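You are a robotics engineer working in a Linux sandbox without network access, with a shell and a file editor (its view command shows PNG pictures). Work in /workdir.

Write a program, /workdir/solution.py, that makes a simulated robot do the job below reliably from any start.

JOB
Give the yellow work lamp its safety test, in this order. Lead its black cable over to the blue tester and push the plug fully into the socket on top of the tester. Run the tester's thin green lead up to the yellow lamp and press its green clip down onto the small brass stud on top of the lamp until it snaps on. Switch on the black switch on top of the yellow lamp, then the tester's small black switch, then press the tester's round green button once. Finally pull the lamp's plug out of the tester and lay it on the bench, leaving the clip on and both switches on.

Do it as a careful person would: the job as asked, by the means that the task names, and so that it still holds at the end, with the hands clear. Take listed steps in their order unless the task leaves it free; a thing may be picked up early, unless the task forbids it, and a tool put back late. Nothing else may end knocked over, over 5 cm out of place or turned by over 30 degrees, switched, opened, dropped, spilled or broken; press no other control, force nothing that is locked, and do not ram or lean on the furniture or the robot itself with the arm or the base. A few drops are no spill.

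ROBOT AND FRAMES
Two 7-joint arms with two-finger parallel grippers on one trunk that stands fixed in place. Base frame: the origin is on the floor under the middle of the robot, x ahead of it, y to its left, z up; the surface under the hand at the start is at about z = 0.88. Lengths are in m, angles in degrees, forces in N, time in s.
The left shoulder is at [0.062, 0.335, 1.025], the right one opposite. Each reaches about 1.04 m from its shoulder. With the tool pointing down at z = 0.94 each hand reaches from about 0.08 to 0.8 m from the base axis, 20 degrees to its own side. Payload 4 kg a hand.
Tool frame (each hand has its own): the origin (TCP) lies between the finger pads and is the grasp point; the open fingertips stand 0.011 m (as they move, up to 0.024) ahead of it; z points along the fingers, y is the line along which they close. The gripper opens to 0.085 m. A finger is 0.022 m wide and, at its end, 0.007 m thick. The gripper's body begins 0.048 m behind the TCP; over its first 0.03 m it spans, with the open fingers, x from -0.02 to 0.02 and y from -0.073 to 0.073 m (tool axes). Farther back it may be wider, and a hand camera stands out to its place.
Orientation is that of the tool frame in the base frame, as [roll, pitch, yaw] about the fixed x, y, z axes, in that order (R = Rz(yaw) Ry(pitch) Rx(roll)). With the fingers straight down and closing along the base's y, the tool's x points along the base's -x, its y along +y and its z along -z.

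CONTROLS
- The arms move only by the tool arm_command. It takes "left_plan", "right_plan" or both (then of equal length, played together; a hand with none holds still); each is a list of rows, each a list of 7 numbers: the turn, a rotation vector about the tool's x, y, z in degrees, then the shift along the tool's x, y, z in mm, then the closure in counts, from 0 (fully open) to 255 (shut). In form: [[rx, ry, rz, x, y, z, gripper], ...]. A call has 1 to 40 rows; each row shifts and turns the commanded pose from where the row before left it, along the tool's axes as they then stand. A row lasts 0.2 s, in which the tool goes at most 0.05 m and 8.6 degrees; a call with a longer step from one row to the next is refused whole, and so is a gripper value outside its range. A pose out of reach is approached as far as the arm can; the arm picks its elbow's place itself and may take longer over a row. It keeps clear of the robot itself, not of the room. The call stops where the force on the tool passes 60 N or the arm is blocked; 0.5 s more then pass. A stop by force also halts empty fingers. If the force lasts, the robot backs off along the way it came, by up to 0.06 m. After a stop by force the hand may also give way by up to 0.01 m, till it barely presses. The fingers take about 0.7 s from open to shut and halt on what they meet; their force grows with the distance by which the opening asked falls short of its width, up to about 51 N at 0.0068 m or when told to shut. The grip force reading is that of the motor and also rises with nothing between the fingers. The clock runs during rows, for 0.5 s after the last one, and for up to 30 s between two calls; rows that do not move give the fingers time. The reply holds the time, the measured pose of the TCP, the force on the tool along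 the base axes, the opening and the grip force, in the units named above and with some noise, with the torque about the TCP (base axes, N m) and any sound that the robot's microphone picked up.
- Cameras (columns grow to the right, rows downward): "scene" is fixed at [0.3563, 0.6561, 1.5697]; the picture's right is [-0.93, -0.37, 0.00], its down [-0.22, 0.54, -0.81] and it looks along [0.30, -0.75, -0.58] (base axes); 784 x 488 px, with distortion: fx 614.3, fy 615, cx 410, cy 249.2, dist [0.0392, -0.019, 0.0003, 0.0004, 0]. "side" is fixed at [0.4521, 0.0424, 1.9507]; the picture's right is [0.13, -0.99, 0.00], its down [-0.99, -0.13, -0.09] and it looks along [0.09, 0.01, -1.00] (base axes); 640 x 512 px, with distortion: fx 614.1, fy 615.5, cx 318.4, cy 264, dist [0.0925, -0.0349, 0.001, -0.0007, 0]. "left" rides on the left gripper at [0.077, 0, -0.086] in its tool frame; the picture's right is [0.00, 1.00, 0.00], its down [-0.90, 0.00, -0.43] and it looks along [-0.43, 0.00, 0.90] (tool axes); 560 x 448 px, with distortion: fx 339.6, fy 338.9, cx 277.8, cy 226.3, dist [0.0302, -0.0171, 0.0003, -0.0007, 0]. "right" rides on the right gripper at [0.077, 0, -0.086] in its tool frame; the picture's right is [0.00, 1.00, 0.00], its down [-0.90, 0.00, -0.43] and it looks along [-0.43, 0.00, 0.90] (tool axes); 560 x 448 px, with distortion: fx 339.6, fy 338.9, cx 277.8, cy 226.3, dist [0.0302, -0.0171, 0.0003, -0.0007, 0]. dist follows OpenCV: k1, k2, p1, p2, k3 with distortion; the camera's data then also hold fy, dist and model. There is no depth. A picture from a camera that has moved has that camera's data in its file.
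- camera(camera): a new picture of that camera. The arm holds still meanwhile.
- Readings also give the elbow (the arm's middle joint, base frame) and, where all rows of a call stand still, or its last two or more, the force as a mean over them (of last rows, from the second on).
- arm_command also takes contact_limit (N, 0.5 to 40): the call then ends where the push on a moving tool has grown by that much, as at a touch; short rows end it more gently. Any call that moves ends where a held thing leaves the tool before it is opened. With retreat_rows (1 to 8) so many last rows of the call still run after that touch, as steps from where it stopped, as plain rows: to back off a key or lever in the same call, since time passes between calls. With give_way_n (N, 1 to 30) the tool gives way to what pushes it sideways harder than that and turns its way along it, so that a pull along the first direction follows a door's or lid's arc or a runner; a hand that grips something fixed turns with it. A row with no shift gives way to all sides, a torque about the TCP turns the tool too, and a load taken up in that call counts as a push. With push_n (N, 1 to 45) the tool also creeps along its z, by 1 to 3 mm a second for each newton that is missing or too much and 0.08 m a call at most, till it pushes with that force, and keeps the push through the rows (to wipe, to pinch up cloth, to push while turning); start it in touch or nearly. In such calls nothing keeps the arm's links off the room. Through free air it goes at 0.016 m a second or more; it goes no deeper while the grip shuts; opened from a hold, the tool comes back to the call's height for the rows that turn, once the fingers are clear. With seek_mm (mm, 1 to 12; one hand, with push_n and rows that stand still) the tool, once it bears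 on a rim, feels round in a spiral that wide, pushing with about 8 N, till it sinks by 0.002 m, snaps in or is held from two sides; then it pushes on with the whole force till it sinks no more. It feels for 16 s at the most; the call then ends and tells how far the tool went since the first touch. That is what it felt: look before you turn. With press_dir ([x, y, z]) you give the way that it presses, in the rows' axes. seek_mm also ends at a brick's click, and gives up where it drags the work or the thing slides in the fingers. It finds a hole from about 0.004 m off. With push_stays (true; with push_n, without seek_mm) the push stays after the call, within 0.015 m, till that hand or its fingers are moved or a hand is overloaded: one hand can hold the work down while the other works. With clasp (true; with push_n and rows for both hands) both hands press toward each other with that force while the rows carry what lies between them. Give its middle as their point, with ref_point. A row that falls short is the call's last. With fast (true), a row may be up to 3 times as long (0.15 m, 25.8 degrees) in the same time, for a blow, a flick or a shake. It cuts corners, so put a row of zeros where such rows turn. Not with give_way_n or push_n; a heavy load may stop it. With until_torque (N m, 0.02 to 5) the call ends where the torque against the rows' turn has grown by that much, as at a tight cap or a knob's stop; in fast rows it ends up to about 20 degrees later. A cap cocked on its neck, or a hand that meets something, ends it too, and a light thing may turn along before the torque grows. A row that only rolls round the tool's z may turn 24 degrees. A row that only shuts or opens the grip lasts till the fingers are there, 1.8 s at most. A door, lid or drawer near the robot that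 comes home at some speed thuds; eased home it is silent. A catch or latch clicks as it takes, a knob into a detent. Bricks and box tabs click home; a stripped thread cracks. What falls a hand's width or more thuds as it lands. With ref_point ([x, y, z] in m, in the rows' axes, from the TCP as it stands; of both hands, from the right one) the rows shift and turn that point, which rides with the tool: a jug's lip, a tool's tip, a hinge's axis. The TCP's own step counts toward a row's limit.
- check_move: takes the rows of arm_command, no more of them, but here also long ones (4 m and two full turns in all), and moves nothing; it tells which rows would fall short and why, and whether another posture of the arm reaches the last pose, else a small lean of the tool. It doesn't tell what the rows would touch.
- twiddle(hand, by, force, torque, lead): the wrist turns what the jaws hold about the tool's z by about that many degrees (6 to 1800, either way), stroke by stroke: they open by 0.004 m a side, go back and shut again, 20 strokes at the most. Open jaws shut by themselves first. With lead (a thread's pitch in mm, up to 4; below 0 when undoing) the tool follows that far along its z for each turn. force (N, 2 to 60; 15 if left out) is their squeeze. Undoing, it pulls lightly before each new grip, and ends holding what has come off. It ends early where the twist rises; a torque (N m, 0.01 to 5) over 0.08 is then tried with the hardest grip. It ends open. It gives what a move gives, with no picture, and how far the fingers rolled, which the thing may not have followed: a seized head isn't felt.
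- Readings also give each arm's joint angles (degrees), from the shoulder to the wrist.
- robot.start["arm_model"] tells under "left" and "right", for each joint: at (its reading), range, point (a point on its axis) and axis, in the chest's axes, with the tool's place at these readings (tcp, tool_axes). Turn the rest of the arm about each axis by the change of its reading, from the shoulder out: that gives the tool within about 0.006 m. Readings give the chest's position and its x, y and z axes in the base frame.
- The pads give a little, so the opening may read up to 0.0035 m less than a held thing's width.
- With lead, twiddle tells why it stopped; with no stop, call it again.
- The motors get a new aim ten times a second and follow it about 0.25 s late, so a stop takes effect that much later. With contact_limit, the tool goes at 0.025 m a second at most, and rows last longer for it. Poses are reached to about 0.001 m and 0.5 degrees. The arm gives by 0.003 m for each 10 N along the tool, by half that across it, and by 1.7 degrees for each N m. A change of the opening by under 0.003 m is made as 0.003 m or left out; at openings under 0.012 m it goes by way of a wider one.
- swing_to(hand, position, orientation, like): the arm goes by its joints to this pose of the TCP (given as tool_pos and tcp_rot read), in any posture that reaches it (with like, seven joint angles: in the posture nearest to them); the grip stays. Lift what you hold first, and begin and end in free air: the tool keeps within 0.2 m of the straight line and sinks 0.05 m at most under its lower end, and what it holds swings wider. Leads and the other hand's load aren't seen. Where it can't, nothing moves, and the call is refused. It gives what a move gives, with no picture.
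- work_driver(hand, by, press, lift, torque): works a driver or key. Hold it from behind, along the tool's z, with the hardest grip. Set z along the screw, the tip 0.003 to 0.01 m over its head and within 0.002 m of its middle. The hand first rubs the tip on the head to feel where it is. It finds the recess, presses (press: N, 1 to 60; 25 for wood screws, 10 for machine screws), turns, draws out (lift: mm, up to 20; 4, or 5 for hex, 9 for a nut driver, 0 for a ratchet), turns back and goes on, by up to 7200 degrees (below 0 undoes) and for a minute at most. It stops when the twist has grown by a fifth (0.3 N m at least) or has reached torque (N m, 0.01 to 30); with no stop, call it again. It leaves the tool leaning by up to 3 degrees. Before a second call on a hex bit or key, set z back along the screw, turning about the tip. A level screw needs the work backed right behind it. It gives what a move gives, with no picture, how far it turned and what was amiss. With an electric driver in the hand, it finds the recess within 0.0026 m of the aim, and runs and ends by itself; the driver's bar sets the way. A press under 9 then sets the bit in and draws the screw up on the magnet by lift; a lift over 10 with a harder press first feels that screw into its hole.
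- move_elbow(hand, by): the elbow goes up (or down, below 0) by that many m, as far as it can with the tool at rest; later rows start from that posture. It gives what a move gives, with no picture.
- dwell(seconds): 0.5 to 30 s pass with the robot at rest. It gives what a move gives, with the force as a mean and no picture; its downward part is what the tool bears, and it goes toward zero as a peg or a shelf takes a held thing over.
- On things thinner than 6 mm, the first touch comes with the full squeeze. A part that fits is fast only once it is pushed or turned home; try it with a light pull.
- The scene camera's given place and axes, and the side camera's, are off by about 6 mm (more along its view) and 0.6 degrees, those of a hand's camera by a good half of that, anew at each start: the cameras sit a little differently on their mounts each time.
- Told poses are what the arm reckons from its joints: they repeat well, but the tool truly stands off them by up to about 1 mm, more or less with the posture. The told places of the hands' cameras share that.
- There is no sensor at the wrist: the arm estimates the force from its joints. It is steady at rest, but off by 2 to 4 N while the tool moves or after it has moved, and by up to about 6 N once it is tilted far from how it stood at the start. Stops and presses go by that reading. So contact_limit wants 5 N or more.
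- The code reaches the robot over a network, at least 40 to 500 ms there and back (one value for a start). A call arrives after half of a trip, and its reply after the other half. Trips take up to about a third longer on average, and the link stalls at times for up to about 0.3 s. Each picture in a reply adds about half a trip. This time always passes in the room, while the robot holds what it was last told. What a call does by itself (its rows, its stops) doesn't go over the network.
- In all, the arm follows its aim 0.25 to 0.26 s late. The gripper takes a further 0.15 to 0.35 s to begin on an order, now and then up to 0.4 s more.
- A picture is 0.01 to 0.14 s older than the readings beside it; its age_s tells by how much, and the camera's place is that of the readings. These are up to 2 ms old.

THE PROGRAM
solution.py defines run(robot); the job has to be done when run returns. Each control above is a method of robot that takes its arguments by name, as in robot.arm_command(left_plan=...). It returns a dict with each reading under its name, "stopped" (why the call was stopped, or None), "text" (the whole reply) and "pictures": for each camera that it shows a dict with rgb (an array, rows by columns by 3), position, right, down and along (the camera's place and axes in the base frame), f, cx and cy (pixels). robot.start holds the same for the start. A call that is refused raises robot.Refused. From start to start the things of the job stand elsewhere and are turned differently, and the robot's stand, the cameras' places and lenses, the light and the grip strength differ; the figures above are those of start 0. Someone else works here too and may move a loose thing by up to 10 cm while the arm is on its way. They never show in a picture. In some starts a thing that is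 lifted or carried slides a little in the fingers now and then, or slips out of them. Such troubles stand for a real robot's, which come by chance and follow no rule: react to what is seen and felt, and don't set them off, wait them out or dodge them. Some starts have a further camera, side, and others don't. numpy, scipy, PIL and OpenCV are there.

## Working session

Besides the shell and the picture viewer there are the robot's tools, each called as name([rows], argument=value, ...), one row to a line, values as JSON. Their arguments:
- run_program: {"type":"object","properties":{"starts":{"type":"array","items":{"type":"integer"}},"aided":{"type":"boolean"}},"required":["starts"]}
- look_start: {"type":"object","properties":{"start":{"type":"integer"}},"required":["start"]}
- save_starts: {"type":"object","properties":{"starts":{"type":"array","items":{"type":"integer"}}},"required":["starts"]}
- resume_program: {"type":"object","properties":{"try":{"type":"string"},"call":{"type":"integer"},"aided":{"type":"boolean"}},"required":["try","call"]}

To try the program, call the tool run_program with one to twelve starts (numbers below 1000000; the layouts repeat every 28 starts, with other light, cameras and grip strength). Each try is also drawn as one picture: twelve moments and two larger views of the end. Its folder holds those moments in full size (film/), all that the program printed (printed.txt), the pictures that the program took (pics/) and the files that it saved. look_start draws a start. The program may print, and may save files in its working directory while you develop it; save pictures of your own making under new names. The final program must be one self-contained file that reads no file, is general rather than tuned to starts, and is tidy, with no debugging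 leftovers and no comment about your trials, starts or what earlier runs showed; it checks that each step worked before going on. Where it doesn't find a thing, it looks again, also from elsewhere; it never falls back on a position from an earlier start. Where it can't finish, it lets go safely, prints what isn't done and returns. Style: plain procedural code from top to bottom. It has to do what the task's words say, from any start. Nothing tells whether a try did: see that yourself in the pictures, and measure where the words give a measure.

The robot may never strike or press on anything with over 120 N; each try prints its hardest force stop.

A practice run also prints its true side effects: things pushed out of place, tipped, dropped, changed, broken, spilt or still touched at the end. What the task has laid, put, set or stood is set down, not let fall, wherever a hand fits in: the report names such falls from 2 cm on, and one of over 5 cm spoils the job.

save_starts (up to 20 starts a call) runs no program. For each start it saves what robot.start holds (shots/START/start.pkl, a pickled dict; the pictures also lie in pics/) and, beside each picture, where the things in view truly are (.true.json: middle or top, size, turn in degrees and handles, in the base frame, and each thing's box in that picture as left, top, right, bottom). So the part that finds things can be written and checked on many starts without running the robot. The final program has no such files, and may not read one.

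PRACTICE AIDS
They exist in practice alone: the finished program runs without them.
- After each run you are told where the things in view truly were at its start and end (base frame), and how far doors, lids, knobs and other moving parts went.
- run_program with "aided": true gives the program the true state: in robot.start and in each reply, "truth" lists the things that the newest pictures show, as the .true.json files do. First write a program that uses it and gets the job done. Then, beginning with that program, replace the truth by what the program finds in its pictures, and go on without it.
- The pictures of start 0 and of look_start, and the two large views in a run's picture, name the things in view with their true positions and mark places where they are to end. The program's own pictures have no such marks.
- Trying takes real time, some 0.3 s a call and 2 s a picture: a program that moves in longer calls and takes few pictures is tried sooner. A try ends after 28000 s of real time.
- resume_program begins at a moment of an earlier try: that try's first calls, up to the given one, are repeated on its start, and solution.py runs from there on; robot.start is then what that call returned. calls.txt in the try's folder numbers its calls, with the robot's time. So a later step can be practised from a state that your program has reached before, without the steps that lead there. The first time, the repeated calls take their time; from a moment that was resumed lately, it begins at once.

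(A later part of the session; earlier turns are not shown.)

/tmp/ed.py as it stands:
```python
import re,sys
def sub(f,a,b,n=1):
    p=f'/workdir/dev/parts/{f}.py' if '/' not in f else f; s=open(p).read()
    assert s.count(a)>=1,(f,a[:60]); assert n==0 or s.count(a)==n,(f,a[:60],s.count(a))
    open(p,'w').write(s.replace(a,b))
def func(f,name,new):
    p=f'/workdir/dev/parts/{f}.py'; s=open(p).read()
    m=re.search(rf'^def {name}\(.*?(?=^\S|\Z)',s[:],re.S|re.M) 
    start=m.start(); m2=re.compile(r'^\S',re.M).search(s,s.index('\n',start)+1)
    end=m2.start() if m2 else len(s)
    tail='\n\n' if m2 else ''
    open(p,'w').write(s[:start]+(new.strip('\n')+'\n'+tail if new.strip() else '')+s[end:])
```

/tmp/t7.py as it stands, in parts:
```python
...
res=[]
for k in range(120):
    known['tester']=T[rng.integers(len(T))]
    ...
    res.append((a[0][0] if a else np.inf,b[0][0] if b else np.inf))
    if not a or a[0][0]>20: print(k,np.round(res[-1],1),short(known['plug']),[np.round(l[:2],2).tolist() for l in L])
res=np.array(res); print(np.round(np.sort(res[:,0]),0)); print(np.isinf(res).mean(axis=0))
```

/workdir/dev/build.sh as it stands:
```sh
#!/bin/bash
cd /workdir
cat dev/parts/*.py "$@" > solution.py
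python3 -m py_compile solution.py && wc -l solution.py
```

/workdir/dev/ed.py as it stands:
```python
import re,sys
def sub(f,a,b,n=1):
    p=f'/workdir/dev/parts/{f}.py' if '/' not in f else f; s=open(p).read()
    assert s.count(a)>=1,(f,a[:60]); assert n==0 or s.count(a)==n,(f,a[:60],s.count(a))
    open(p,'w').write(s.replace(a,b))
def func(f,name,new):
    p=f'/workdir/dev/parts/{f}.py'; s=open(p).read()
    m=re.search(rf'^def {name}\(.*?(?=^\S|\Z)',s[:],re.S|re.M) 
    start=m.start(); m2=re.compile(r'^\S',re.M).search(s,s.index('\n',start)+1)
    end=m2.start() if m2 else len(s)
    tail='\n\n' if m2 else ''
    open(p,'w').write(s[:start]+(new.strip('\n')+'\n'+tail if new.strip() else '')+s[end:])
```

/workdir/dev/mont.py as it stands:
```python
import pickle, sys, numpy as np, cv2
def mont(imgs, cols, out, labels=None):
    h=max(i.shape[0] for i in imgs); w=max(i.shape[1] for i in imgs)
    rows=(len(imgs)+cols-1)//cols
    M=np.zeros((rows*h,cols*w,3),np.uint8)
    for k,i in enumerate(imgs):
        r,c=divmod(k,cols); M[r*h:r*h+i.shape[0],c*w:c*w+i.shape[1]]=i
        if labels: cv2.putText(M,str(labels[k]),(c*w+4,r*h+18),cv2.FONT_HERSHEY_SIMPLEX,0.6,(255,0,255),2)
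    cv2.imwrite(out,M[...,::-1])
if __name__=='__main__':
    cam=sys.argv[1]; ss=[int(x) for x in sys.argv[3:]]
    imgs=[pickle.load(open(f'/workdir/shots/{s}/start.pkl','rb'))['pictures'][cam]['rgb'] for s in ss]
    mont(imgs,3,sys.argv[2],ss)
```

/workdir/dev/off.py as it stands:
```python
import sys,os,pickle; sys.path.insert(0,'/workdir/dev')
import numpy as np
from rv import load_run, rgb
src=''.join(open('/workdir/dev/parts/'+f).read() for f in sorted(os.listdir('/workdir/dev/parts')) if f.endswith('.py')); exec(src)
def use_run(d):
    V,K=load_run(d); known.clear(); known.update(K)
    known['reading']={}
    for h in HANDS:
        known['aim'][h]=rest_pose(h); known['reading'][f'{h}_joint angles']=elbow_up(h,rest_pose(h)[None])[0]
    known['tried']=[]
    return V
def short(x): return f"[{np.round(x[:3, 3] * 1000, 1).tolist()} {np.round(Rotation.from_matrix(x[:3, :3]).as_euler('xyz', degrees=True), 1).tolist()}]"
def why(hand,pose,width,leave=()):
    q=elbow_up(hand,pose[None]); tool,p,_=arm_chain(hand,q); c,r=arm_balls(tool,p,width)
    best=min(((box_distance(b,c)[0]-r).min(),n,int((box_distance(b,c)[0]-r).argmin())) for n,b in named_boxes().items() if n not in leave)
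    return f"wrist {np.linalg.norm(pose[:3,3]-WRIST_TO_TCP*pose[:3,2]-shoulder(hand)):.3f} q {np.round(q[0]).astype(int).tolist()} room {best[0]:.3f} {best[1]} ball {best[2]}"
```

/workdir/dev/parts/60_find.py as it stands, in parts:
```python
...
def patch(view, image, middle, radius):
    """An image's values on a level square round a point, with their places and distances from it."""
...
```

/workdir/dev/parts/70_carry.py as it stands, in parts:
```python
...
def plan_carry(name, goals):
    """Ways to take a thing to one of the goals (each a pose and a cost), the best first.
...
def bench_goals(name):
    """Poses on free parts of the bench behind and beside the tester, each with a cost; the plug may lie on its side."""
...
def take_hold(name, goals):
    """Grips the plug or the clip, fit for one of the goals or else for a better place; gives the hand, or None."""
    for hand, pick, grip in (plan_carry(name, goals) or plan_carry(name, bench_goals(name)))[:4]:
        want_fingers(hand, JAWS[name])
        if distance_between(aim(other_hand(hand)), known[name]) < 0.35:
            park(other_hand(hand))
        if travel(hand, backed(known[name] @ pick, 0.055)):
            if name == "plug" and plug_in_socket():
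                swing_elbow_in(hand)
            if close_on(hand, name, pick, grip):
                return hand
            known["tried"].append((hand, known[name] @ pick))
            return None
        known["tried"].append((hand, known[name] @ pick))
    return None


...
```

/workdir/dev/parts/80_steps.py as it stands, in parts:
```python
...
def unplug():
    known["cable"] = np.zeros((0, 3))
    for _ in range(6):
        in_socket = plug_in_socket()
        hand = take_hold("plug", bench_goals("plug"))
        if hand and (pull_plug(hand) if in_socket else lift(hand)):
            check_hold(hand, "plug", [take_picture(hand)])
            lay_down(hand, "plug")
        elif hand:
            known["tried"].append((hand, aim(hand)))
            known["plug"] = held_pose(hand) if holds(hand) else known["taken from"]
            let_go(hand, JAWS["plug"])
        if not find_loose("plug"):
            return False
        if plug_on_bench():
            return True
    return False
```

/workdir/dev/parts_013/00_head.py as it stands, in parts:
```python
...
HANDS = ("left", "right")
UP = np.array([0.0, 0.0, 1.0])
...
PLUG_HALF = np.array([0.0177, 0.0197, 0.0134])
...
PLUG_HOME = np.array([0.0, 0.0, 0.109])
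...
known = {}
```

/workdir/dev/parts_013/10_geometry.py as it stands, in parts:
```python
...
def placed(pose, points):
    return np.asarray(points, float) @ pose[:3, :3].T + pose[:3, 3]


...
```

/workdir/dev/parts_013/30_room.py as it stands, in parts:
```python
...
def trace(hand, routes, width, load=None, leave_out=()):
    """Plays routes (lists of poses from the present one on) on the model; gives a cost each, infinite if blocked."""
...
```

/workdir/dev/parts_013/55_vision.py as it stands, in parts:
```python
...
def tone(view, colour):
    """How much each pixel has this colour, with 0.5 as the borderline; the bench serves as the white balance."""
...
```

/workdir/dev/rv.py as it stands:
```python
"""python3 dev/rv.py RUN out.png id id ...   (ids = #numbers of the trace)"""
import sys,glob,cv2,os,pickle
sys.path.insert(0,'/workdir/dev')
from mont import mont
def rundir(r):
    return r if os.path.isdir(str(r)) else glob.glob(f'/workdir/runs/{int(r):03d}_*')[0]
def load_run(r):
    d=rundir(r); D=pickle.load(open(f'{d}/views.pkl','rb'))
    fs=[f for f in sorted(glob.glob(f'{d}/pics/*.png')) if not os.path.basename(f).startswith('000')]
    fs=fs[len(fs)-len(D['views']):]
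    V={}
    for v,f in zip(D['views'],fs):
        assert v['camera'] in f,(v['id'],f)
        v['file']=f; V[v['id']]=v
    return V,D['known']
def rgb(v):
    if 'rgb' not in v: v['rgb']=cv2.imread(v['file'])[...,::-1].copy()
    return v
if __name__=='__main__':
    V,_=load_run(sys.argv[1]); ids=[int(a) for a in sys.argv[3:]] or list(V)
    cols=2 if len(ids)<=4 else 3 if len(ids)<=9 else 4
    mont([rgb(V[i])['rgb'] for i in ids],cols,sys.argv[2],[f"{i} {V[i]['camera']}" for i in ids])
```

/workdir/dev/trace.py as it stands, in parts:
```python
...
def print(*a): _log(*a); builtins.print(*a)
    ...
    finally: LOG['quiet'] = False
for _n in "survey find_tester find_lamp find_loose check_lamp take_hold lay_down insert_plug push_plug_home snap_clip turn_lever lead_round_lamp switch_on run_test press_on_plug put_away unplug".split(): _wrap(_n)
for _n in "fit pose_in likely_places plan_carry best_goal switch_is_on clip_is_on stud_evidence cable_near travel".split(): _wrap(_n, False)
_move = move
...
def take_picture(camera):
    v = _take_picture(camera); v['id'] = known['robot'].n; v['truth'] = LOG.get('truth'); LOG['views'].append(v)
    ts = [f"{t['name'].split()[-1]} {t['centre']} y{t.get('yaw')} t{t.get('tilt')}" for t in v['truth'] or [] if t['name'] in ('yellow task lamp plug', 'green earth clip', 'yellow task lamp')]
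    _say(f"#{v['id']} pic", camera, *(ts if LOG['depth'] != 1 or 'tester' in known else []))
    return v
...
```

```bash
cd /workdir; cat >> /tmp/t7.py <<'E'
E
sed -i 's/    if not a or a\[0\]\[0\]>20: print(k,/    if not a and not b:\n        G=grips_for("plug")[0]; print(short(known["tester"]))\n        for p in known["plug"]@G:\n            if p[2,2]<-0.3 and p[0,2]>0.0: print("   ",short(p),why("right",p,0.062,("plug",)))\n    if not a or a[0][0]>20: print(k,/; s/range(120)/range(64)/' /tmp/t7.py; python3 /tmp/t7.py | tail -48
```

```text
1 [inf 3.4] [[730.3, 244.8, 911.0] [7.6, 0.0, -129.1]] [[0.65, 0.12], [0.59, 0.38]]
21 [inf  7.] [[881.5, 76.6, 911.0] [13.1, 0.0, 46.9]] [[0.75, 0.14], [0.42, 0.05]]
[[648.5, -194.5, 879.9] [-0.0, -0.0, -0.1]]
    [[783.6, -163.9, 919.6] [180.0, 64.1, 99.4]] wrist 0.805 q [35, 93, 1, -13, 62, 115, 87] room -0.041 tester ball 17
    [[784.0, -166.3, 922.1] [180.0, 54.1, 99.4]] wrist 0.797 q [32, 90, 1, -13, 52, 115, 87] room -0.046 tester ball 24
    [[784.4, -169.1, 923.8] [-180.0, 44.1, 99.4]] wrist 0.789 q [29, 87, 1, -13, 43, 115, 87] room -0.042 tester ball 24
    [[784.9, -172.0, 924.9] [-180.0, 34.1, 99.4]] wrist 0.782 q [26, 84, 0, -13, 34, 114, 87] room -0.034 tester ball 12
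    [[785.4, -175.0, 925.3] [180.0, 24.1, 99.4]] wrist 0.775 q [22, 82, 0, -13, 24, 114, 87] room -0.031 tester ball 15
    [[785.9, -177.9, 924.9] [180.0, 14.1, 99.4]] wrist 0.770 q [18, 81, 1, -13, 14, 114, 88] room -0.027 tester ball 15
    [[786.3, -180.4, 923.7] [180.0, 4.1, 99.4]] wrist 0.767 q [13, 80, 1, -13, 4, 113, 88] room -0.024 tester ball 17
    [[786.3, -180.4, 923.7] [180.0, -4.1, -80.6]] wrist 0.767 q [13, 80, 1, -13, 4, 113, -92] room -0.024 tester ball 6
    [[785.9, -177.9, 924.9] [180.0, -14.1, -80.6]] wrist 0.770 q [18, 81, 1, -13, 14, 114, -92] room -0.027 tester ball 1
    [[785.4, -175.0, 925.3] [-180.0, -24.1, -80.6]] wrist 0.775 q [22, 82, 0, -13, 24, 114, -93] room -0.031 tester ball 1
    [[784.9, -172.0, 924.9] [180.0, -34.1, -80.6]] wrist 0.782 q [26, 84, 0, -13, 34, 114, -93] room -0.034 tester ball 4
    [[784.4, -169.1, 923.8] [180.0, -44.1, -80.6]] wrist 0.789 q [29, 87, 1, -13, 43, 115, -93] room -0.035 tester ball 6
    [[784.0, -166.3, 922.1] [-180.0, -54.1, -80.6]] wrist 0.797 q [32, 90, 1, -13, 52, 115, -93] room -0.039 tester ball 6
    [[783.6, -163.9, 919.6] [180.0, -64.1, -80.6]] wrist 0.805 q [35, 93, 1, -13, 62, 115, -93] room -0.051 tester ball 10
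    [[768.3, -186.7, 933.3] [-172.3, -39.7, 4.5]] wrist 0.538 q [9, 39, -1, 86, -16, 15, 12] room -0.020 socket ball 10
    [[764.7, -186.9, 929.7] [-170.8, -49.6, 2.4]] wrist 0.488 q [9, 39, -2, 97, 24, -7, -28] room -0.041 socket ball 10
    [[761.8, -187.0, 925.5] [-168.3, -59.5, -0.7]] wrist 0.446 q [10, 41, -1, 106, 4, -27, -9] room -0.061 socket ball 21
    [[759.6, -186.8, 920.9] [-163.1, -69.2, -6.4]] wrist 0.418 q [11, 46, 0, 111, 0, -48, -6] room -0.061 socket ball 23
    [[768.3, -186.7, 933.3] [172.3, 39.7, -175.5]] wrist 0.538 q [9, 39, -1, 86, -16, 15, 192] room -0.047 socket ball 24
    [[764.7, -186.9, 929.7] [170.8, 49.6, -177.6]] wrist 0.488 q [13, 39, 4, 97, 43, -8, 131] room -0.054 socket ball 24
    [[761.8, -187.0, 925.5] [168.3, 59.5, 179.3]] wrist 0.446 q [10, 41, 0, 106, 184, 27, -9] room -0.048 tester ball 24
    [[759.6, -186.8, 920.9] [163.1, 69.2, 173.6]] wrist 0.418 q [11, 46, 0, 111, 180, 48, -6] room -0.061 socket ball 23
30 [inf inf] [[786.5, -181.3, 911.0] [5.9, 0.0, 9.4]] [[0.8, 0.19], [0.48, 0.35]]
58 [ inf 14.9] [[771.8, -171.9, 901.0] [0.0, 72.0, 52.3]] [[0.84, 0.32], [0.46, 0.22]]
[[549.1, -243.6, 879.9] [-0.0, 0.0, 0.1]]
    [[798.5, -180.3, 929.9] [-180.0, -8.0, 79.2]] wrist 0.763 q [8, 80, 1, -13, -8, 111, 68] room -0.017 tester's outlet ball 8
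    [[797.6, -185.1, 928.8] [180.0, -18.0, 79.2]] wrist 0.743 q [4, 78, 0, -8, -18, 105, 70] room -0.035 tester's outlet ball 8
    [[796.7, -189.7, 926.8] [180.0, -28.0, 79.2]] wrist 0.726 q [0, 71, 0, 12, -27, 91, 78] room -0.040 tester's outlet ball 8
    [[795.9, -193.9, 924.0] [180.0, -38.0, 79.2]] wrist 0.711 q [-4, 67, 0, 26, -38, 83, 87] room -0.030 tester's outlet ball 8
    [[795.2, -197.6, 920.5] [-180.0, -48.0, 79.2]] wrist 0.701 q [-8, 68, 0, 33, -49, 81, 96] room -0.072 heat gun's lead ball 40
    [[794.6, -200.6, 916.5] [180.0, -58.0, 79.2]] wrist 0.694 q [-11, 70, 0, 36, -59, 81, 104] room -0.105 heat gun's lead ball 40
    [[794.2, -202.9, 911.9] [180.0, -68.0, 79.2]] wrist 0.692 q [-13, 74, 0, 37, -69, 84, 110] room -0.100 heat gun's lead ball 40
    [[798.5, -180.3, 929.9] [-180.0, 8.0, -100.8]] wrist 0.763 q [8, 80, 1, -13, -8, 111, -112] room -0.017 tester's outlet ball 19
    [[797.6, -185.1, 928.8] [-180.0, 18.0, -100.8]] wrist 0.743 q [4, 78, 0, -8, -18, 104, -110] room -0.035 tester's outlet ball 19
    [[796.7, -189.7, 926.8] [-180.0, 28.0, -100.8]] wrist 0.726 q [0, 71, 0, 13, -27, 91, -102] room -0.040 tester's outlet ball 19
    [[795.9, -193.9, 924.0] [-180.0, 38.0, -100.8]] wrist 0.711 q [-4, 67, 0, 26, -38, 83, -93] room -0.030 tester's outlet ball 19
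    [[795.2, -197.6, 920.5] [-180.0, 48.0, -100.8]] wrist 0.701 q [-8, 68, 0, 33, -49, 81, -84] room -0.072 heat gun's lead ball 40
    [[794.6, -200.6, 916.5] [-180.0, 58.0, -100.8]] wrist 0.694 q [-11, 70, 0, 36, -59, 81, -76] room -0.105 heat gun's lead ball 40
    [[794.2, -202.9, 911.9] [-180.0, 68.0, -100.8]] wrist 0.692 q [-13, 74, 0, 37, -69, 84, -70] room -0.100 heat gun's lead ball 40
63 [inf inf] [[799.3, -176.3, 901.0] [-0.0, 72.0, 79.2]] [[0.63, 0.29], [0.72, 0.04]]
[ 1.  1.  2.  2.  3.  3.  3.  3.  3.  4.  4.  4.  4.  4.  4.  5.  5.  5.
  5.  5.  5.  5.  6.  6.  6.  6.  6.  6.  6.  6.  6.  6.  6.  6.  6.  6.
  7.  7.  7.  7.  7.  7.  8.  9.  9.  9.  9.  9. 10. 10. 11. 11. 12. 13.
 13. 14. 15. 16. 16. inf inf inf inf inf]
[0.078125 0.046875]
```

```bash
cd /workdir; cat > /tmp/e4.py <<'E'
import sys; sys.path.insert(0,'/workdir/dev')
from ed import *
sub('70_carry','''    """Grips the plug or the clip, fit for one of the goals or else for a better place; gives the hand, or None."""
    for hand, pick, grip in (plan_carry(name, goals) or plan_carry(name, bench_goals(name)))[:4]:
''','''    """Grips the plug or the clip, fit for one of the goals or else for the bench; gives the hand, or None."""
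    for hand, pick, grip in plan_carry(name, goals + [(goal, cost + 12) for goal, cost in bench_goals(name)])[:4]:
''')
sub('80_steps','take_hold("plug", bench_goals("plug"))','take_hold("plug", [])')
sub('dev/trace.py','"survey find_tester','"swing_elbow_in close_on still_set pull_plug map_cable survey find_tester')
sub('dev/trace.py','switch_is_on clip_is_on','switch_is_on socket_is_filled clip_is_on')
E
python3 /tmp/e4.py; cat > /tmp/t8.py <<'E'
exec(open('/workdir/dev/off.py').read())
import glob
for d in sorted(glob.glob('/workdir/runs/01[23]_start*')):
    try: V=use_run(d)
    except Exception as e: print(d,e); continue
    top=placed(known["tester"], PLUG_HOME + PLUG_HALF * UP); A=[];B=[]
    for v in (V.values() if isinstance(V,dict) else V):
        if v['camera'] not in HANDS: continue
        t=[t for t in v['truth'] or [] if t['name']=='yellow task lamp plug']
        black,_,away=patch(v,tone(v,'black'),top,0.011)
        if away is None or np.linalg.norm(v['pose'][:3,3]-top)>0.6: continue
        s=round(float(np.mean(black>0.3)),2)
        (A if t and np.linalg.norm(np.array(t[0]['centre'])-top+[0,0,0.022])<0.006 else B).append((v['id'],s))
    print(d[-12:],'in',len(A),[a for a in A if a[1]<0.97],'out',len(B),[b for b in B if b[1]>0.25])
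E
python3 /tmp/t8.py
```

```text
Traceback (most recent call last):
  File "/tmp/t8.py", line 10, in <module>
    black,_,away=patch(v,tone(v,'black'),top,0.011)
                         ~~~~^^^^^^^^^^^
  File "<string>", line 685, in tone
KeyError: 'rgb'
```

```bash
cd /workdir; cat dev/rv.py | head -20; sed -i "s/        black,_,away=patch/        v['rgb']=rgb(v) if 'rgb' not in v else v['rgb']\n        black,_,away=patch/" /tmp/t8.py; python3 /tmp/t8.py
```

```text
"""python3 dev/rv.py RUN out.png id id ...   (ids = #numbers of the trace)"""
import sys,glob,cv2,os,pickle
sys.path.insert(0,'/workdir/dev')
from mont import mont
def rundir(r):
    return r if os.path.isdir(str(r)) else glob.glob(f'/workdir/runs/{int(r):03d}_*')[0]
def load_run(r):
    d=rundir(r); D=pickle.load(open(f'{d}/views.pkl','rb'))
    fs=[f for f in sorted(glob.glob(f'{d}/pics/*.png')) if not os.path.basename(f).startswith('000')]
    fs=fs[len(fs)-len(D['views']):]
    V={}
    for v,f in zip(D['views'],fs):
        assert v['camera'] in f,(v['id'],f)
        v['file']=f; V[v['id']]=v
    return V,D['known']
def rgb(v):
    if 'rgb' not in v: v['rgb']=cv2.imread(v['file'])[...,::-1].copy()
    return v
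if __name__=='__main__':
    V,_=load_run(sys.argv[1]); ids=[int(a) for a in sys.argv[3:]] or list(V)Traceback (most recent call last):
  File "/tmp/t8.py", line 11, in <module>
    black,_,away=patch(v,tone(v,'black'),top,0.011)
                         ~~~~^^^^^^^^^^^
  File "<string>", line 685, in tone
TypeError: unsupported operand type(s) for *: 'dict' and 'float'
```

```bash
cd /workdir; sed -i "s/v\['rgb'\]=rgb(v) if 'rgb' not in v else v\['rgb'\]/rgb(v)/" /tmp/t8.py; python3 /tmp/t8.py
```

```text
s/012_start0 in 3 [] out 7 [(35, 1.0), (105, 1.0)]
s/012_start1 in 8 [] out 11 [(35, 0.53), (36, 1.0), (154, 1.0)]
/012_start15 in 0 [] out 3 []
/012_start23 in 22 [] out 6 [(35, 1.0)]
s/013_start1 in 21 [(164, 0.87)] out 8 [(33, 1.0), (34, 1.0), (44, 1.0), (45, 1.0)]
/013_start13 in 2 [] out 6 [(34, 1.0), (107, 1.0)]
/013_start15 in 0 [] out 3 []
/013_start18 in 3 [] out 9 [(33, 1.0), (34, 1.0), (44, 1.0), (45, 1.0), (109, 1.0)]
/013_start19 in 16 [] out 5 [(32, 1.0)]
/013_start20 in 0 [] out 4 []
/013_start21 in 2 [] out 6 [(30, 1.0), (105, 1.0)]
/013_start23 in 2 [] out 10 [(66, 1.0), (133, 1.0)]
/013_start26 in 3 [(54, 0.54)] out 6 [(34, 1.0), (108, 1.0)]
/013_start27 in 3 [] out 8 [(35, 1.0), (36, 1.0), (105, 1.0)]
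s/013_start3 in 12 [] out 5 [(36, 1.0)]
s/013_start8 in 21 [(116, 0.96), (128, 0.96), (140, 0.96), (152, 0.96), (165, 0.96)] out 6 [(32, 0.96), (33, 1.0)]
```

```bash
cd /workdir; dev/build.sh dev/trace.py
```

```text
1810 solution.py
```

run_program(starts=[1,8,15,20,19,3,2,4,5,6,7,9], aided=true)

```text
start 1: the program ran to its end; ended at 368 s after 182 calls; force stops 0; side effects: none; picture: runs/016_start1/film.png
truly, at the start (base frame, m): yellow task lamp plug middle [0.926, 0.038, 0.902], turned -175.0 degrees; test outlet on top of the appliance tester middle [0.65, -0.195, 0.958], turned 90.0 degrees; yellow task lamp middle [0.545, 0.397, 0.967], turned 105.0 degrees; yellow task lamp switch middle [0.55, 0.398, 1.06], turned to -0.0 degrees (shut 0.0, open 60.0); appliance tester power switch middle [0.615, -0.035, 0.95], turned to -0.0 degrees (shut 0.0, open 60.0); appliance tester test button middle [0.62, -0.09, 0.944], slid to -0.0 (shut 0.0, open 0.004); voltage pen switch middle [0.467, -0.333, 0.908], turned to -0.0 degrees (shut 0.0, open 60.0); voltage pen middle [0.457, -0.385, 0.891], turned 170.0 degrees; earth test lead middle [0.509, -0.034, 0.883]; electrician bench second drawer middle [0.576, -0.312, 0.762], slid to 0.0 (shut 0.0, open 0.34); white flex offcut middle [0.432, 0.025, 0.883]
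truly, at the end (base frame, m): yellow task lamp plug middle [0.84, -0.059, 0.904], turned 82.0 degrees; test outlet on top of the appliance tester middle [0.65, -0.195, 0.958], turned 90.0 degrees; yellow task lamp middle [0.551, 0.389, 0.967], turned 116.0 degrees; yellow task lamp switch middle [0.546, 0.386, 1.06], turned to 60.0 degrees (shut 0.0, open 60.0); appliance tester power switch middle [0.625, -0.035, 0.95], turned to 59.4 degrees (shut 0.0, open 60.0); appliance tester test button middle [0.62, -0.09, 0.944], slid to -0.0 (shut 0.0, open 0.004); green earth clip middle [0.534, 0.425, 1.071], turned -47.0 degrees; heat gun dial middle [0.555, -0.6, 1.095], turned to 0.0 degrees (shut 0.0, open 120.0); red task lamp switch middle [0.695, 0.43, 1.06], turned to -0.0 degrees (shut 0.0, open 60.0); voltage pen switch middle [0.467, -0.333, 0.908], turned to -0.0 degrees (shut 0.0, open 60.0); voltage pen middle [0.457, -0.385, 0.891], turned 170.0 degrees; earth test lead middle [0.503, 0.174, 0.914]; red task lamp middle [0.7, 0.43, 0.967], turned -90.0 degrees; ceiling rose middle [0.81, 0.31, 1.467], turned -89.0 degrees; cross screwdriver middle [0.803, -0.25, 1.465], turned -92.0 degrees
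truly, parts that move: yellow task lamp switch turns from 0 (shut) to 60 (open) degrees: -0 at the start, -0 to 60 on the way, 60 at the end; appliance tester power switch turns from 0 (shut) to 60 (open) degrees: -0 at the start, -0 to 60 on the way, 59.4 at the end; appliance tester test button slides from 0 (shut) to 4 (open) mm: -0 at the start, -0 to 2.7 on the way, -0 at the end; voltage pen switch turns from 0 (shut) to 60 (open) degrees: -0 at the start, -0 to -0 on the way, -0 at the end; electrician bench second drawer slides from 0 (shut) to 340 (open) mm: 0 at the start, 0 to 0 on the way, 0 at the end; red task lamp switch turns from 0 (shut) to 60 (open) degrees: -0 at the start, -0 to -0 on the way, -0 at the end; electrician bench first drawer slides from 0 (shut) to 340 (open) mm: 0 at the start, 0 to 0 on the way, 0 at the end; heat gun dial turns from 0 (shut) to 120 (open) degrees: 0 at the start, 0 to 0 on the way, 0 at the end
Done: find the tester and the lamp
Done: plug the lamp into the tester
Done: snap the clip onto the stud
Done: switch the lamp on
Done: switch the tester on
Done: press the test button
Done: unplug the lamp and lay the plug on the bench
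Done: see that the clip and both switches are still on

start 8: the program ran to its end; ended at 266 s after 138 calls; force stops 0; side effects: none; picture: runs/016_start8/film.png
truly, at the start (base frame, m): yellow task lamp plug middle [0.879, 0.124, 0.902], turned 178.0 degrees; test outlet on top of the appliance tester middle [0.65, -0.195, 0.958], turned 90.0 degrees; yellow task lamp middle [0.539, 0.28, 0.967], turned 72.0 degrees; yellow task lamp switch middle [0.544, 0.278, 1.06], turned to -0.0 degrees (shut 0.0, open 60.0); appliance tester power switch middle [0.615, -0.035, 0.95], turned to -0.0 degrees (shut 0.0, open 60.0); appliance tester test button middle [0.62, -0.09, 0.944], slid to -0.0 (shut 0.0, open 0.004); voltage pen switch middle [0.467, -0.333, 0.908], turned to -0.0 degrees (shut 0.0, open 60.0); voltage pen middle [0.457, -0.385, 0.891], turned 170.0 degrees; earth test lead middle [0.509, -0.034, 0.883]; electrician bench second drawer middle [0.576, -0.312, 0.762], slid to 0.0 (shut 0.0, open 0.34); white flex offcut middle [0.432, 0.025, 0.883]
truly, at the end (base frame, m): yellow task lamp plug middle [0.849, -0.087, 0.903], turned 123.0 degrees; test outlet on top of the appliance tester middle [0.65, -0.195, 0.958], turned 90.0 degrees; yellow task lamp middle [0.537, 0.249, 0.967], turned 24.0 degrees; yellow task lamp switch middle [0.535, 0.254, 1.06], turned to 60.0 degrees (shut 0.0, open 60.0); appliance tester power switch middle [0.625, -0.035, 0.95], turned to 60.0 degrees (shut 0.0, open 60.0); appliance tester test button middle [0.62, -0.09, 0.944], slid to -0.0 (shut 0.0, open 0.004); green earth clip middle [0.574, 0.266, 1.071], turned -126.0 degrees; heat gun dial middle [0.555, -0.6, 1.095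], turned to 0.0 degrees (shut 0.0, open 120.0); red task lamp switch middle [0.695, 0.43, 1.06], turned to -0.0 degrees (shut 0.0, open 60.0); voltage pen switch middle [0.467, -0.333, 0.908], turned to -0.0 degrees (shut 0.0, open 60.0); voltage pen middle [0.457, -0.385, 0.891], turned 170.0 degrees; red task lamp middle [0.7, 0.43, 0.967], turned -90.0 degrees; earth test lead middle [0.453, 0.144, 0.913]
truly, parts that move: yellow task lamp switch turns from 0 (shut) to 60 (open) degrees: -0 at the start, -0 to 60 on the way, 60 at the end; appliance tester power switch turns from 0 (shut) to 60 (open) degrees: -0 at the start, -0 to 60 on the way, 60 at the end; appliance tester test button slides from 0 (shut) to 4 (open) mm: -0 at the start, -0 to 3.3 on the way, -0 at the end; voltage pen switch turns from 0 (shut) to 60 (open) degrees: -0 at the start, -0 to -0 on the way, -0 at the end; electrician bench second drawer slides from 0 (shut) to 340 (open) mm: 0 at the start, 0 to 0 on the way, 0 at the end; red task lamp switch turns from 0 (shut) to 60 (open) degrees: -0 at the start, -0 to -0 on the way, -0 at the end; electrician bench first drawer slides from 0 (shut) to 340 (open) mm: 0 at the start, 0 to 0 on the way, 0 at the end; heat gun dial turns from 0 (shut) to 120 (open) degrees: 0 at the start, 0 to 0 on the way, 0 at the end
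Done: find the tester and the lamp
Done: plug the lamp into the tester
Done: snap the clip onto the stud
Done: switch the lamp on
Done: switch the tester on
Done: press the test button
Done: unplug the lamp and lay the plug on the bench
Done: see that the clip and both switches are still on

start 15: the program ran to its end; ended at 586 s after 301 calls; force stops 0; side effects: none; picture: runs/016_start15/film.png
truly, at the start (base frame, m): yellow task lamp plug middle [0.796, 0.187, 0.902], turned -40.0 degrees; test outlet on top of the appliance tester middle [0.6, -0.245, 0.958], turned 90.0 degrees; yellow task lamp middle [0.718, 0.075, 0.967], turned 167.0 degrees; yellow task lamp switch middle [0.719, 0.08, 1.06], turned to -0.0 degrees (shut 0.0, open 60.0); appliance tester power switch middle [0.565, -0.085, 0.95], turned to -0.0 degrees (shut 0.0, open 60.0); appliance tester test button middle [0.57, -0.14, 0.944], slid to -0.0 (shut 0.0, open 0.004); voltage pen switch middle [0.417, -0.383, 0.908], turned to -0.0 degrees (shut 0.0, open 60.0); voltage pen middle [0.407, -0.435, 0.891], turned 170.0 degrees; heat gun dial middle [0.505, -0.65, 1.095], turned to 0.0 degrees (shut 0.0, open 120.0); earth test lead middle [0.459, -0.084, 0.883]; white flex offcut middle [0.382, -0.025, 0.883]; electrician bench second drawer middle [0.526, -0.362, 0.762], slid to 0.0 (shut 0.0, open 0.34); green earth clip middle [0.52, 0.07, 0.897], turned -90.0 degrees; red task lamp switch middle [0.645, 0.38, 1.06], turned to -0.0 degrees (shut 0.0, open 60.0)
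truly, at the end (base frame, m): yellow task lamp plug middle [0.773, -0.083, 0.9], turned -46.0 degrees; test outlet on top of the appliance tester middle [0.6, -0.245, 0.958], turned 90.0 degrees; yellow task lamp middle [0.764, 0.014, 0.967], turned 105.0 degrees; yellow task lamp switch middle [0.759, 0.013, 1.06], turned to 60.0 degrees (shut 0.0, open 60.0); appliance tester power switch middle [0.575, -0.085, 0.95], turned to 60.0 degrees (shut 0.0, open 60.0); appliance tester test button middle [0.57, -0.14, 0.944], slid to -0.0 (shut 0.0, open 0.004); red task lamp switch middle [0.645, 0.38, 1.06], turned to -0.0 degrees (shut 0.0, open 60.0); heat gun dial middle [0.505, -0.65, 1.095], turned to 0.0 degrees (shut 0.0, open 120.0); voltage pen switch middle [0.417, -0.383, 0.908], turned to -0.0 degrees (shut 0.0, open 60.0); red task lamp middle [0.65, 0.38, 0.967], turned -90.0 degrees; voltage pen middle [0.407, -0.435, 0.891], turned 170.0 degrees; ceiling rose middle [0.76, 0.36, 1.467], turned -89.0 degrees; cross screwdriver middle [0.753, -0.3, 1.465], turned -92.0 degrees; ceiling rose middle [0.76, 0.26, 1.467], turned -89.0 degrees; ceiling rose middle [0.76, 0.16, 1.467], turned -88.0 degrees
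truly, parts that move: yellow task lamp switch turns from 0 (shut) to 60 (open) degrees: -0 at the start, -0 to 60 on the way, 60 at the end; appliance tester power switch turns from 0 (shut) to 60 (open) degrees: -0 at the start, -0 to 60 on the way, 60 at the end; appliance tester test button slides from 0 (shut) to 4 (open) mm: -0 at the start, -0 to 3 on the way, -0 at the end; voltage pen switch turns from 0 (shut) to 60 (open) degrees: -0 at the start, -0 to -0 on the way, -0 at the end; heat gun dial turns from 0 (shut) to 120 (open) degrees: 0 at the start, 0 to 0 on the way, 0 at the end; electrician bench second drawer slides from 0 (shut) to 340 (open) mm: 0 at the start, 0 to 0 on the way, 0 at the end; red task lamp switch turns from 0 (shut) to 60 (open) degrees: -0 at the start, -0 to -0 on the way, -0 at the end; electrician bench first drawer slides from 0 (shut) to 340 (open) mm: 0 at the start, 0 to 0 on the way, 0 at the end
Done: find the tester and the lamp
Done: plug the lamp into the tester
Done: snap the clip onto the stud
Done: switch the lamp on
Done: switch the tester on
Done: press the test button
Not done: unplug the lamp and lay the plug on the bench
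Not done: see that the clip and both switches are still on

start 20: the program ran to its end; ended at 256 s after 120 calls; force stops 0; side effects: none; picture: runs/016_start20/film.png
truly, at the start (base frame, m): yellow task lamp plug middle [0.742, 0.139, 0.898], turned -145.0 degrees; test outlet on top of the appliance tester middle [0.55, -0.245, 0.958], turned 90.0 degrees; yellow task lamp middle [0.765, 0.007, 0.967], turned -55.0 degrees; yellow task lamp switch middle [0.761, 0.004, 1.06], turned to -0.0 degrees (shut 0.0, open 60.0); appliance tester power switch middle [0.515, -0.085, 0.95], turned to -0.0 degrees (shut 0.0, open 60.0); appliance tester test button middle [0.52, -0.14, 0.944], slid to -0.0 (shut 0.0, open 0.004); red task lamp switch middle [0.595, 0.38, 1.06], turned to -0.0 degrees (shut 0.0, open 60.0); red task lamp middle [0.6, 0.38, 0.967], turned -90.0 degrees; green earth clip middle [0.47, 0.07, 0.897], turned -90.0 degrees; voltage pen switch middle [0.367, -0.382, 0.908], turned to -0.0 degrees (shut 0.0, open 60.0); electrician bench first drawer middle [0.476, 0.16, 0.762], slid to 0.0 (shut 0.0, open 0.34); earth test lead middle [0.409, -0.084, 0.883]; yellow task lamp lead middle [0.695, 0.136, 0.92]; white flex offcut middle [0.332, -0.025, 0.883]; red task lamp lead middle [0.747, 0.319, 0.899]
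truly, at the end (base frame, m): yellow task lamp plug middle [0.822, 0.183, 0.899], turned -142.0 degrees; test outlet on top of the appliance tester middle [0.55, -0.245, 0.958], turned 90.0 degrees; yellow task lamp middle [0.765, 0.007, 0.967], turned -55.0 degrees; yellow task lamp switch middle [0.761, 0.004, 1.06], turned to -0.0 degrees (shut 0.0, open 60.0); appliance tester power switch middle [0.515, -0.085, 0.95], turned to -0.0 degrees (shut 0.0, open 60.0); appliance tester test button middle [0.52, -0.14, 0.944], slid to -0.0 (shut 0.0, open 0.004); red task lamp switch middle [0.595, 0.38, 1.06], turned to -0.0 degrees (shut 0.0, open 60.0); heat gun dial middle [0.456, -0.65, 1.095], turned to 0.0 degrees (shut 0.0, open 120.0); ceiling rose middle [0.71, 0.36, 1.467], turned -89.0 degrees; red task lamp middle [0.6, 0.38, 0.967], turned -90.0 degrees; ceiling rose middle [0.71, 0.26, 1.467], turned -89.0 degrees; voltage pen switch middle [0.367, -0.382, 0.908], turned to -0.0 degrees (shut 0.0, open 60.0); voltage pen middle [0.358, -0.435, 0.891], turned 170.0 degrees; ceiling rose middle [0.71, 0.16, 1.467], turned -88.0 degrees; heat gun lead middle [0.712, -0.578, 1.041]; ceiling rose middle [0.808, 0.26, 1.467], turned -86.0 degrees
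truly, parts that move: yellow task lamp switch turns from 0 (shut) to 60 (open) degrees: -0 at the start, -0 to -0 on the way, -0 at the end; appliance tester power switch turns from 0 (shut) to 60 (open) degrees: -0 at the start, -0 to -0 on the way, -0 at the end; appliance tester test button slides from 0 (shut) to 4 (open) mm: -0 at the start, -0 to -0 on the way, -0 at the end; red task lamp switch turns from 0 (shut) to 60 (open) degrees: -0 at the start, -0 to -0 on the way, -0 at the end; voltage pen switch turns from 0 (shut) to 60 (open) degrees: -0 at the start, -0 to -0 on the way, -0 at the end; electrician bench first drawer slides from 0 (shut) to 340 (open) mm: 0 at the start, 0 to 0 on the way, 0 at the end; heat gun dial turns from 0 (shut) to 120 (open) degrees: 0 at the start, 0 to 0 on the way, 0 at the end
Done: find the tester and the lamp
Not done: plug the lamp into the tester
Not done: snap the clip onto the stud
Not done: switch the lamp on
Not done: switch the tester on
Not done: press the test button
Not done: unplug the lamp and lay the plug on the bench
Not done: see that the clip and both switches are still on

start 19: the program ran to its end; ended at 154 s after 76 calls; force stops 0; side effects: none; picture: runs/016_start19/film.png
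truly, at the start (base frame, m): yellow task lamp plug middle [0.792, 0.241, 0.902], turned 73.0 degrees; test outlet on top of the appliance tester middle [0.55, -0.195, 0.958], turned 90.0 degrees; yellow task lamp middle [0.746, 0.103, 0.967], turned -162.0 degrees; yellow task lamp switch middle [0.744, 0.108, 1.06], turned to -0.0 degrees (shut 0.0, open 60.0); appliance tester power switch middle [0.515, -0.035, 0.95], turned to -0.0 degrees (shut 0.0, open 60.0); appliance tester test button middle [0.52, -0.09, 0.944], slid to -0.0 (shut 0.0, open 0.004); voltage pen switch middle [0.367, -0.333, 0.908], turned to -0.0 degrees (shut 0.0, open 60.0); voltage pen middle [0.357, -0.385, 0.891], turned 170.0 degrees; heat gun dial middle [0.455, -0.6, 1.095], turned to 0.0 degrees (shut 0.0, open 120.0); electrician bench second drawer middle [0.476, -0.312, 0.762], slid to 0.0 (shut 0.0, open 0.34); earth test lead middle [0.409, -0.034, 0.883]; heat gun lead middle [0.712, -0.528, 1.041]; green earth clip middle [0.47, 0.12, 0.897], turned -90.0 degrees; red task lamp switch middle [0.595, 0.43, 1.06], turned to -0.0 degrees (shut 0.0, open 60.0); ceiling rose middle [0.71, 0.21, 1.467], turned -88.0 degrees; white flex offcut middle [0.332, 0.025, 0.883]
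truly, at the end (base frame, m): yellow task lamp plug middle [0.55, -0.195, 0.979], turned 90.0 degrees; test outlet on top of the appliance tester middle [0.55, -0.195, 0.958], turned 90.0 degrees; yellow task lamp middle [0.722, 0.058, 0.967], turned -134.0 degrees; yellow task lamp switch middle [0.718, 0.061, 1.06], turned to -0.0 degrees (shut 0.0, open 60.0); appliance tester power switch middle [0.515, -0.035, 0.95], turned to -0.0 degrees (shut 0.0, open 60.0); appliance tester test button middle [0.52, -0.09, 0.944], slid to -0.0 (shut 0.0, open 0.004); red task lamp switch middle [0.595, 0.43, 1.06], turned to -0.0 degrees (shut 0.0, open 60.0); heat gun dial middle [0.455, -0.6, 1.095], turned to 0.0 degrees (shut 0.0, open 120.0); ceiling rose middle [0.71, 0.41, 1.467], turned -89.0 degrees; ceiling rose middle [0.71, 0.31, 1.467], turned -89.0 degrees; red task lamp middle [0.6, 0.43, 0.967], turned -90.0 degrees; cross screwdriver middle [0.703, -0.25, 1.465], turned -92.0 degrees; voltage pen switch middle [0.367, -0.333, 0.908], turned to -0.0 degrees (shut 0.0, open 60.0); ceiling rose middle [0.71, 0.21, 1.467], turned -88.0 degrees; voltage pen middle [0.357, -0.385, 0.891], turned 170.0 degrees; heat gun lead middle [0.712, -0.528, 1.041]
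truly, parts that move: yellow task lamp switch turns from 0 (shut) to 60 (open) degrees: -0 at the start, -0 to -0 on the way, -0 at the end; appliance tester power switch turns from 0 (shut) to 60 (open) degrees: -0 at the start, -0 to -0 on the way, -0 at the end; appliance tester test button slides from 0 (shut) to 4 (open) mm: -0 at the start, -0 to -0 on the way, -0 at the end; voltage pen switch turns from 0 (shut) to 60 (open) degrees: -0 at the start, -0 to -0 on the way, -0 at the end; heat gun dial turns from 0 (shut) to 120 (open) degrees: 0 at the start, 0 to 0 on the way, 0 at the end; electrician bench second drawer slides from 0 (shut) to 340 (open) mm: 0 at the start, 0 to 0 on the way, 0 at the end; red task lamp switch turns from 0 (shut) to 60 (open) degrees: -0 at the start, -0 to -0 on the way, -0 at the end; electrician bench first drawer slides from 0 (shut) to 340 (open) mm: 0 at the start, 0 to 0 on the way, 0 at the end
Done: find the tester and the lamp
Done: plug the lamp into the tester
Done: snap the clip onto the stud
Not done: switch the lamp on
Not done: switch the tester on
Not done: press the test button
Not done: unplug the lamp and lay the plug on the bench
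Not done: see that the clip and both switches are still on

start 3: the program ran to its end; ended at 234 s after 127 calls; force stops 0; side effects: none; picture: runs/016_start3/film.png
truly, at the start (base frame, m): yellow task lamp plug middle [0.685, 0.065, 0.902], turned -36.0 degrees; test outlet on top of the appliance tester middle [0.55, -0.195, 0.958], turned 90.0 degrees; yellow task lamp middle [0.598, 0.276, 0.967], turned 106.0 degrees; yellow task lamp switch middle [0.603, 0.277, 1.06], turned to -0.0 degrees (shut 0.0, open 60.0); appliance tester power switch middle [0.515, -0.035, 0.95], turned to -0.0 degrees (shut 0.0, open 60.0); appliance tester test button middle [0.52, -0.09, 0.944], slid to -0.0 (shut 0.0, open 0.004); voltage pen switch middle [0.367, -0.333, 0.908], turned to -0.0 degrees (shut 0.0, open 60.0); voltage pen middle [0.357, -0.385, 0.891], turned 170.0 degrees; electrician bench second drawer middle [0.476, -0.312, 0.762], slid to 0.0 (shut 0.0, open 0.34); earth test lead middle [0.407, -0.034, 0.883]; heat gun lead middle [0.712, -0.528, 1.041]; red task lamp switch middle [0.595, 0.43, 1.06], turned to -0.0 degrees (shut 0.0, open 60.0); green earth clip middle [0.459, 0.117, 0.897], turned -94.0 degrees; white flex offcut middle [0.332, 0.025, 0.883]; ceiling rose middle [0.71, 0.21, 1.467], turned -88.0 degrees
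truly, at the end (base frame, m): yellow task lamp plug middle [0.722, -0.051, 0.9], turned -58.0 degrees; test outlet on top of the appliance tester middle [0.55, -0.195, 0.958], turned 90.0 degrees; yellow task lamp middle [0.599, 0.276, 0.967], turned 107.0 degrees; yellow task lamp switch middle [0.594, 0.275, 1.06], turned to 60.0 degrees (shut 0.0, open 60.0); appliance tester power switch middle [0.525, -0.035, 0.95], turned to 60.0 degrees (shut 0.0, open 60.0); appliance tester test button middle [0.52, -0.09, 0.944], slid to -0.0 (shut 0.0, open 0.004); green earth clip middle [0.587, 0.314, 1.071], turned -49.0 degrees; red task lamp switch middle [0.595, 0.43, 1.06], turned to -0.0 degrees (shut 0.0, open 60.0); heat gun dial middle [0.455, -0.6, 1.095], turned to 0.0 degrees (shut 0.0, open 120.0); ceiling rose middle [0.71, 0.31, 1.467], turned -89.0 degrees; box of cable clips middle [0.697, -0.442, 1.472], turned -92.0 degrees; red task lamp middle [0.6, 0.43, 0.967], turned -90.0 degrees; cross screwdriver middle [0.703, -0.25, 1.465], turned -92.0 degrees; voltage pen switch middle [0.367, -0.333, 0.908], turned to -0.0 degrees (shut 0.0, open 60.0); ceiling rose middle [0.71, 0.21, 1.467], turned -88.0 degrees; voltage pen middle [0.357, -0.385, 0.891], turned 170.0 degrees
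truly, parts that move: yellow task lamp switch turns from 0 (shut) to 60 (open) degrees: -0 at the start, -0 to 60 on the way, 60 at the end; appliance tester power switch turns from 0 (shut) to 60 (open) degrees: -0 at the start, -0 to 60 on the way, 60 at the end; appliance tester test button slides from 0 (shut) to 4 (open) mm: -0 at the start, -0 to 2.6 on the way, -0 at the end; voltage pen switch turns from 0 (shut) to 60 (open) degrees: -0 at the start, -0 to -0 on the way, -0 at the end; electrician bench second drawer slides from 0 (shut) to 340 (open) mm: 0 at the start, 0 to 0 on the way, 0 at the end; red task lamp switch turns from 0 (shut) to 60 (open) degrees: -0 at the start, -0 to -0 on the way, -0 at the end; electrician bench first drawer slides from 0 (shut) to 340 (open) mm: 0 at the start, 0 to 0 on the way, 0 at the end; heat gun dial turns from 0 (shut) to 120 (open) degrees: 0 at the start, 0 to 0 on the way, 0 at the end
Done: find the tester and the lamp
Done: plug the lamp into the tester
Done: snap the clip onto the stud
Done: switch the lamp on
Done: switch the tester on
Done: press the test button
Done: unplug the lamp and lay the plug on the bench
Done: see that the clip and both switches are still on

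start 2: the program ran to its end; ended at 234 s after 129 calls; force stops 0; side effects: none; picture: runs/016_start2/film.png
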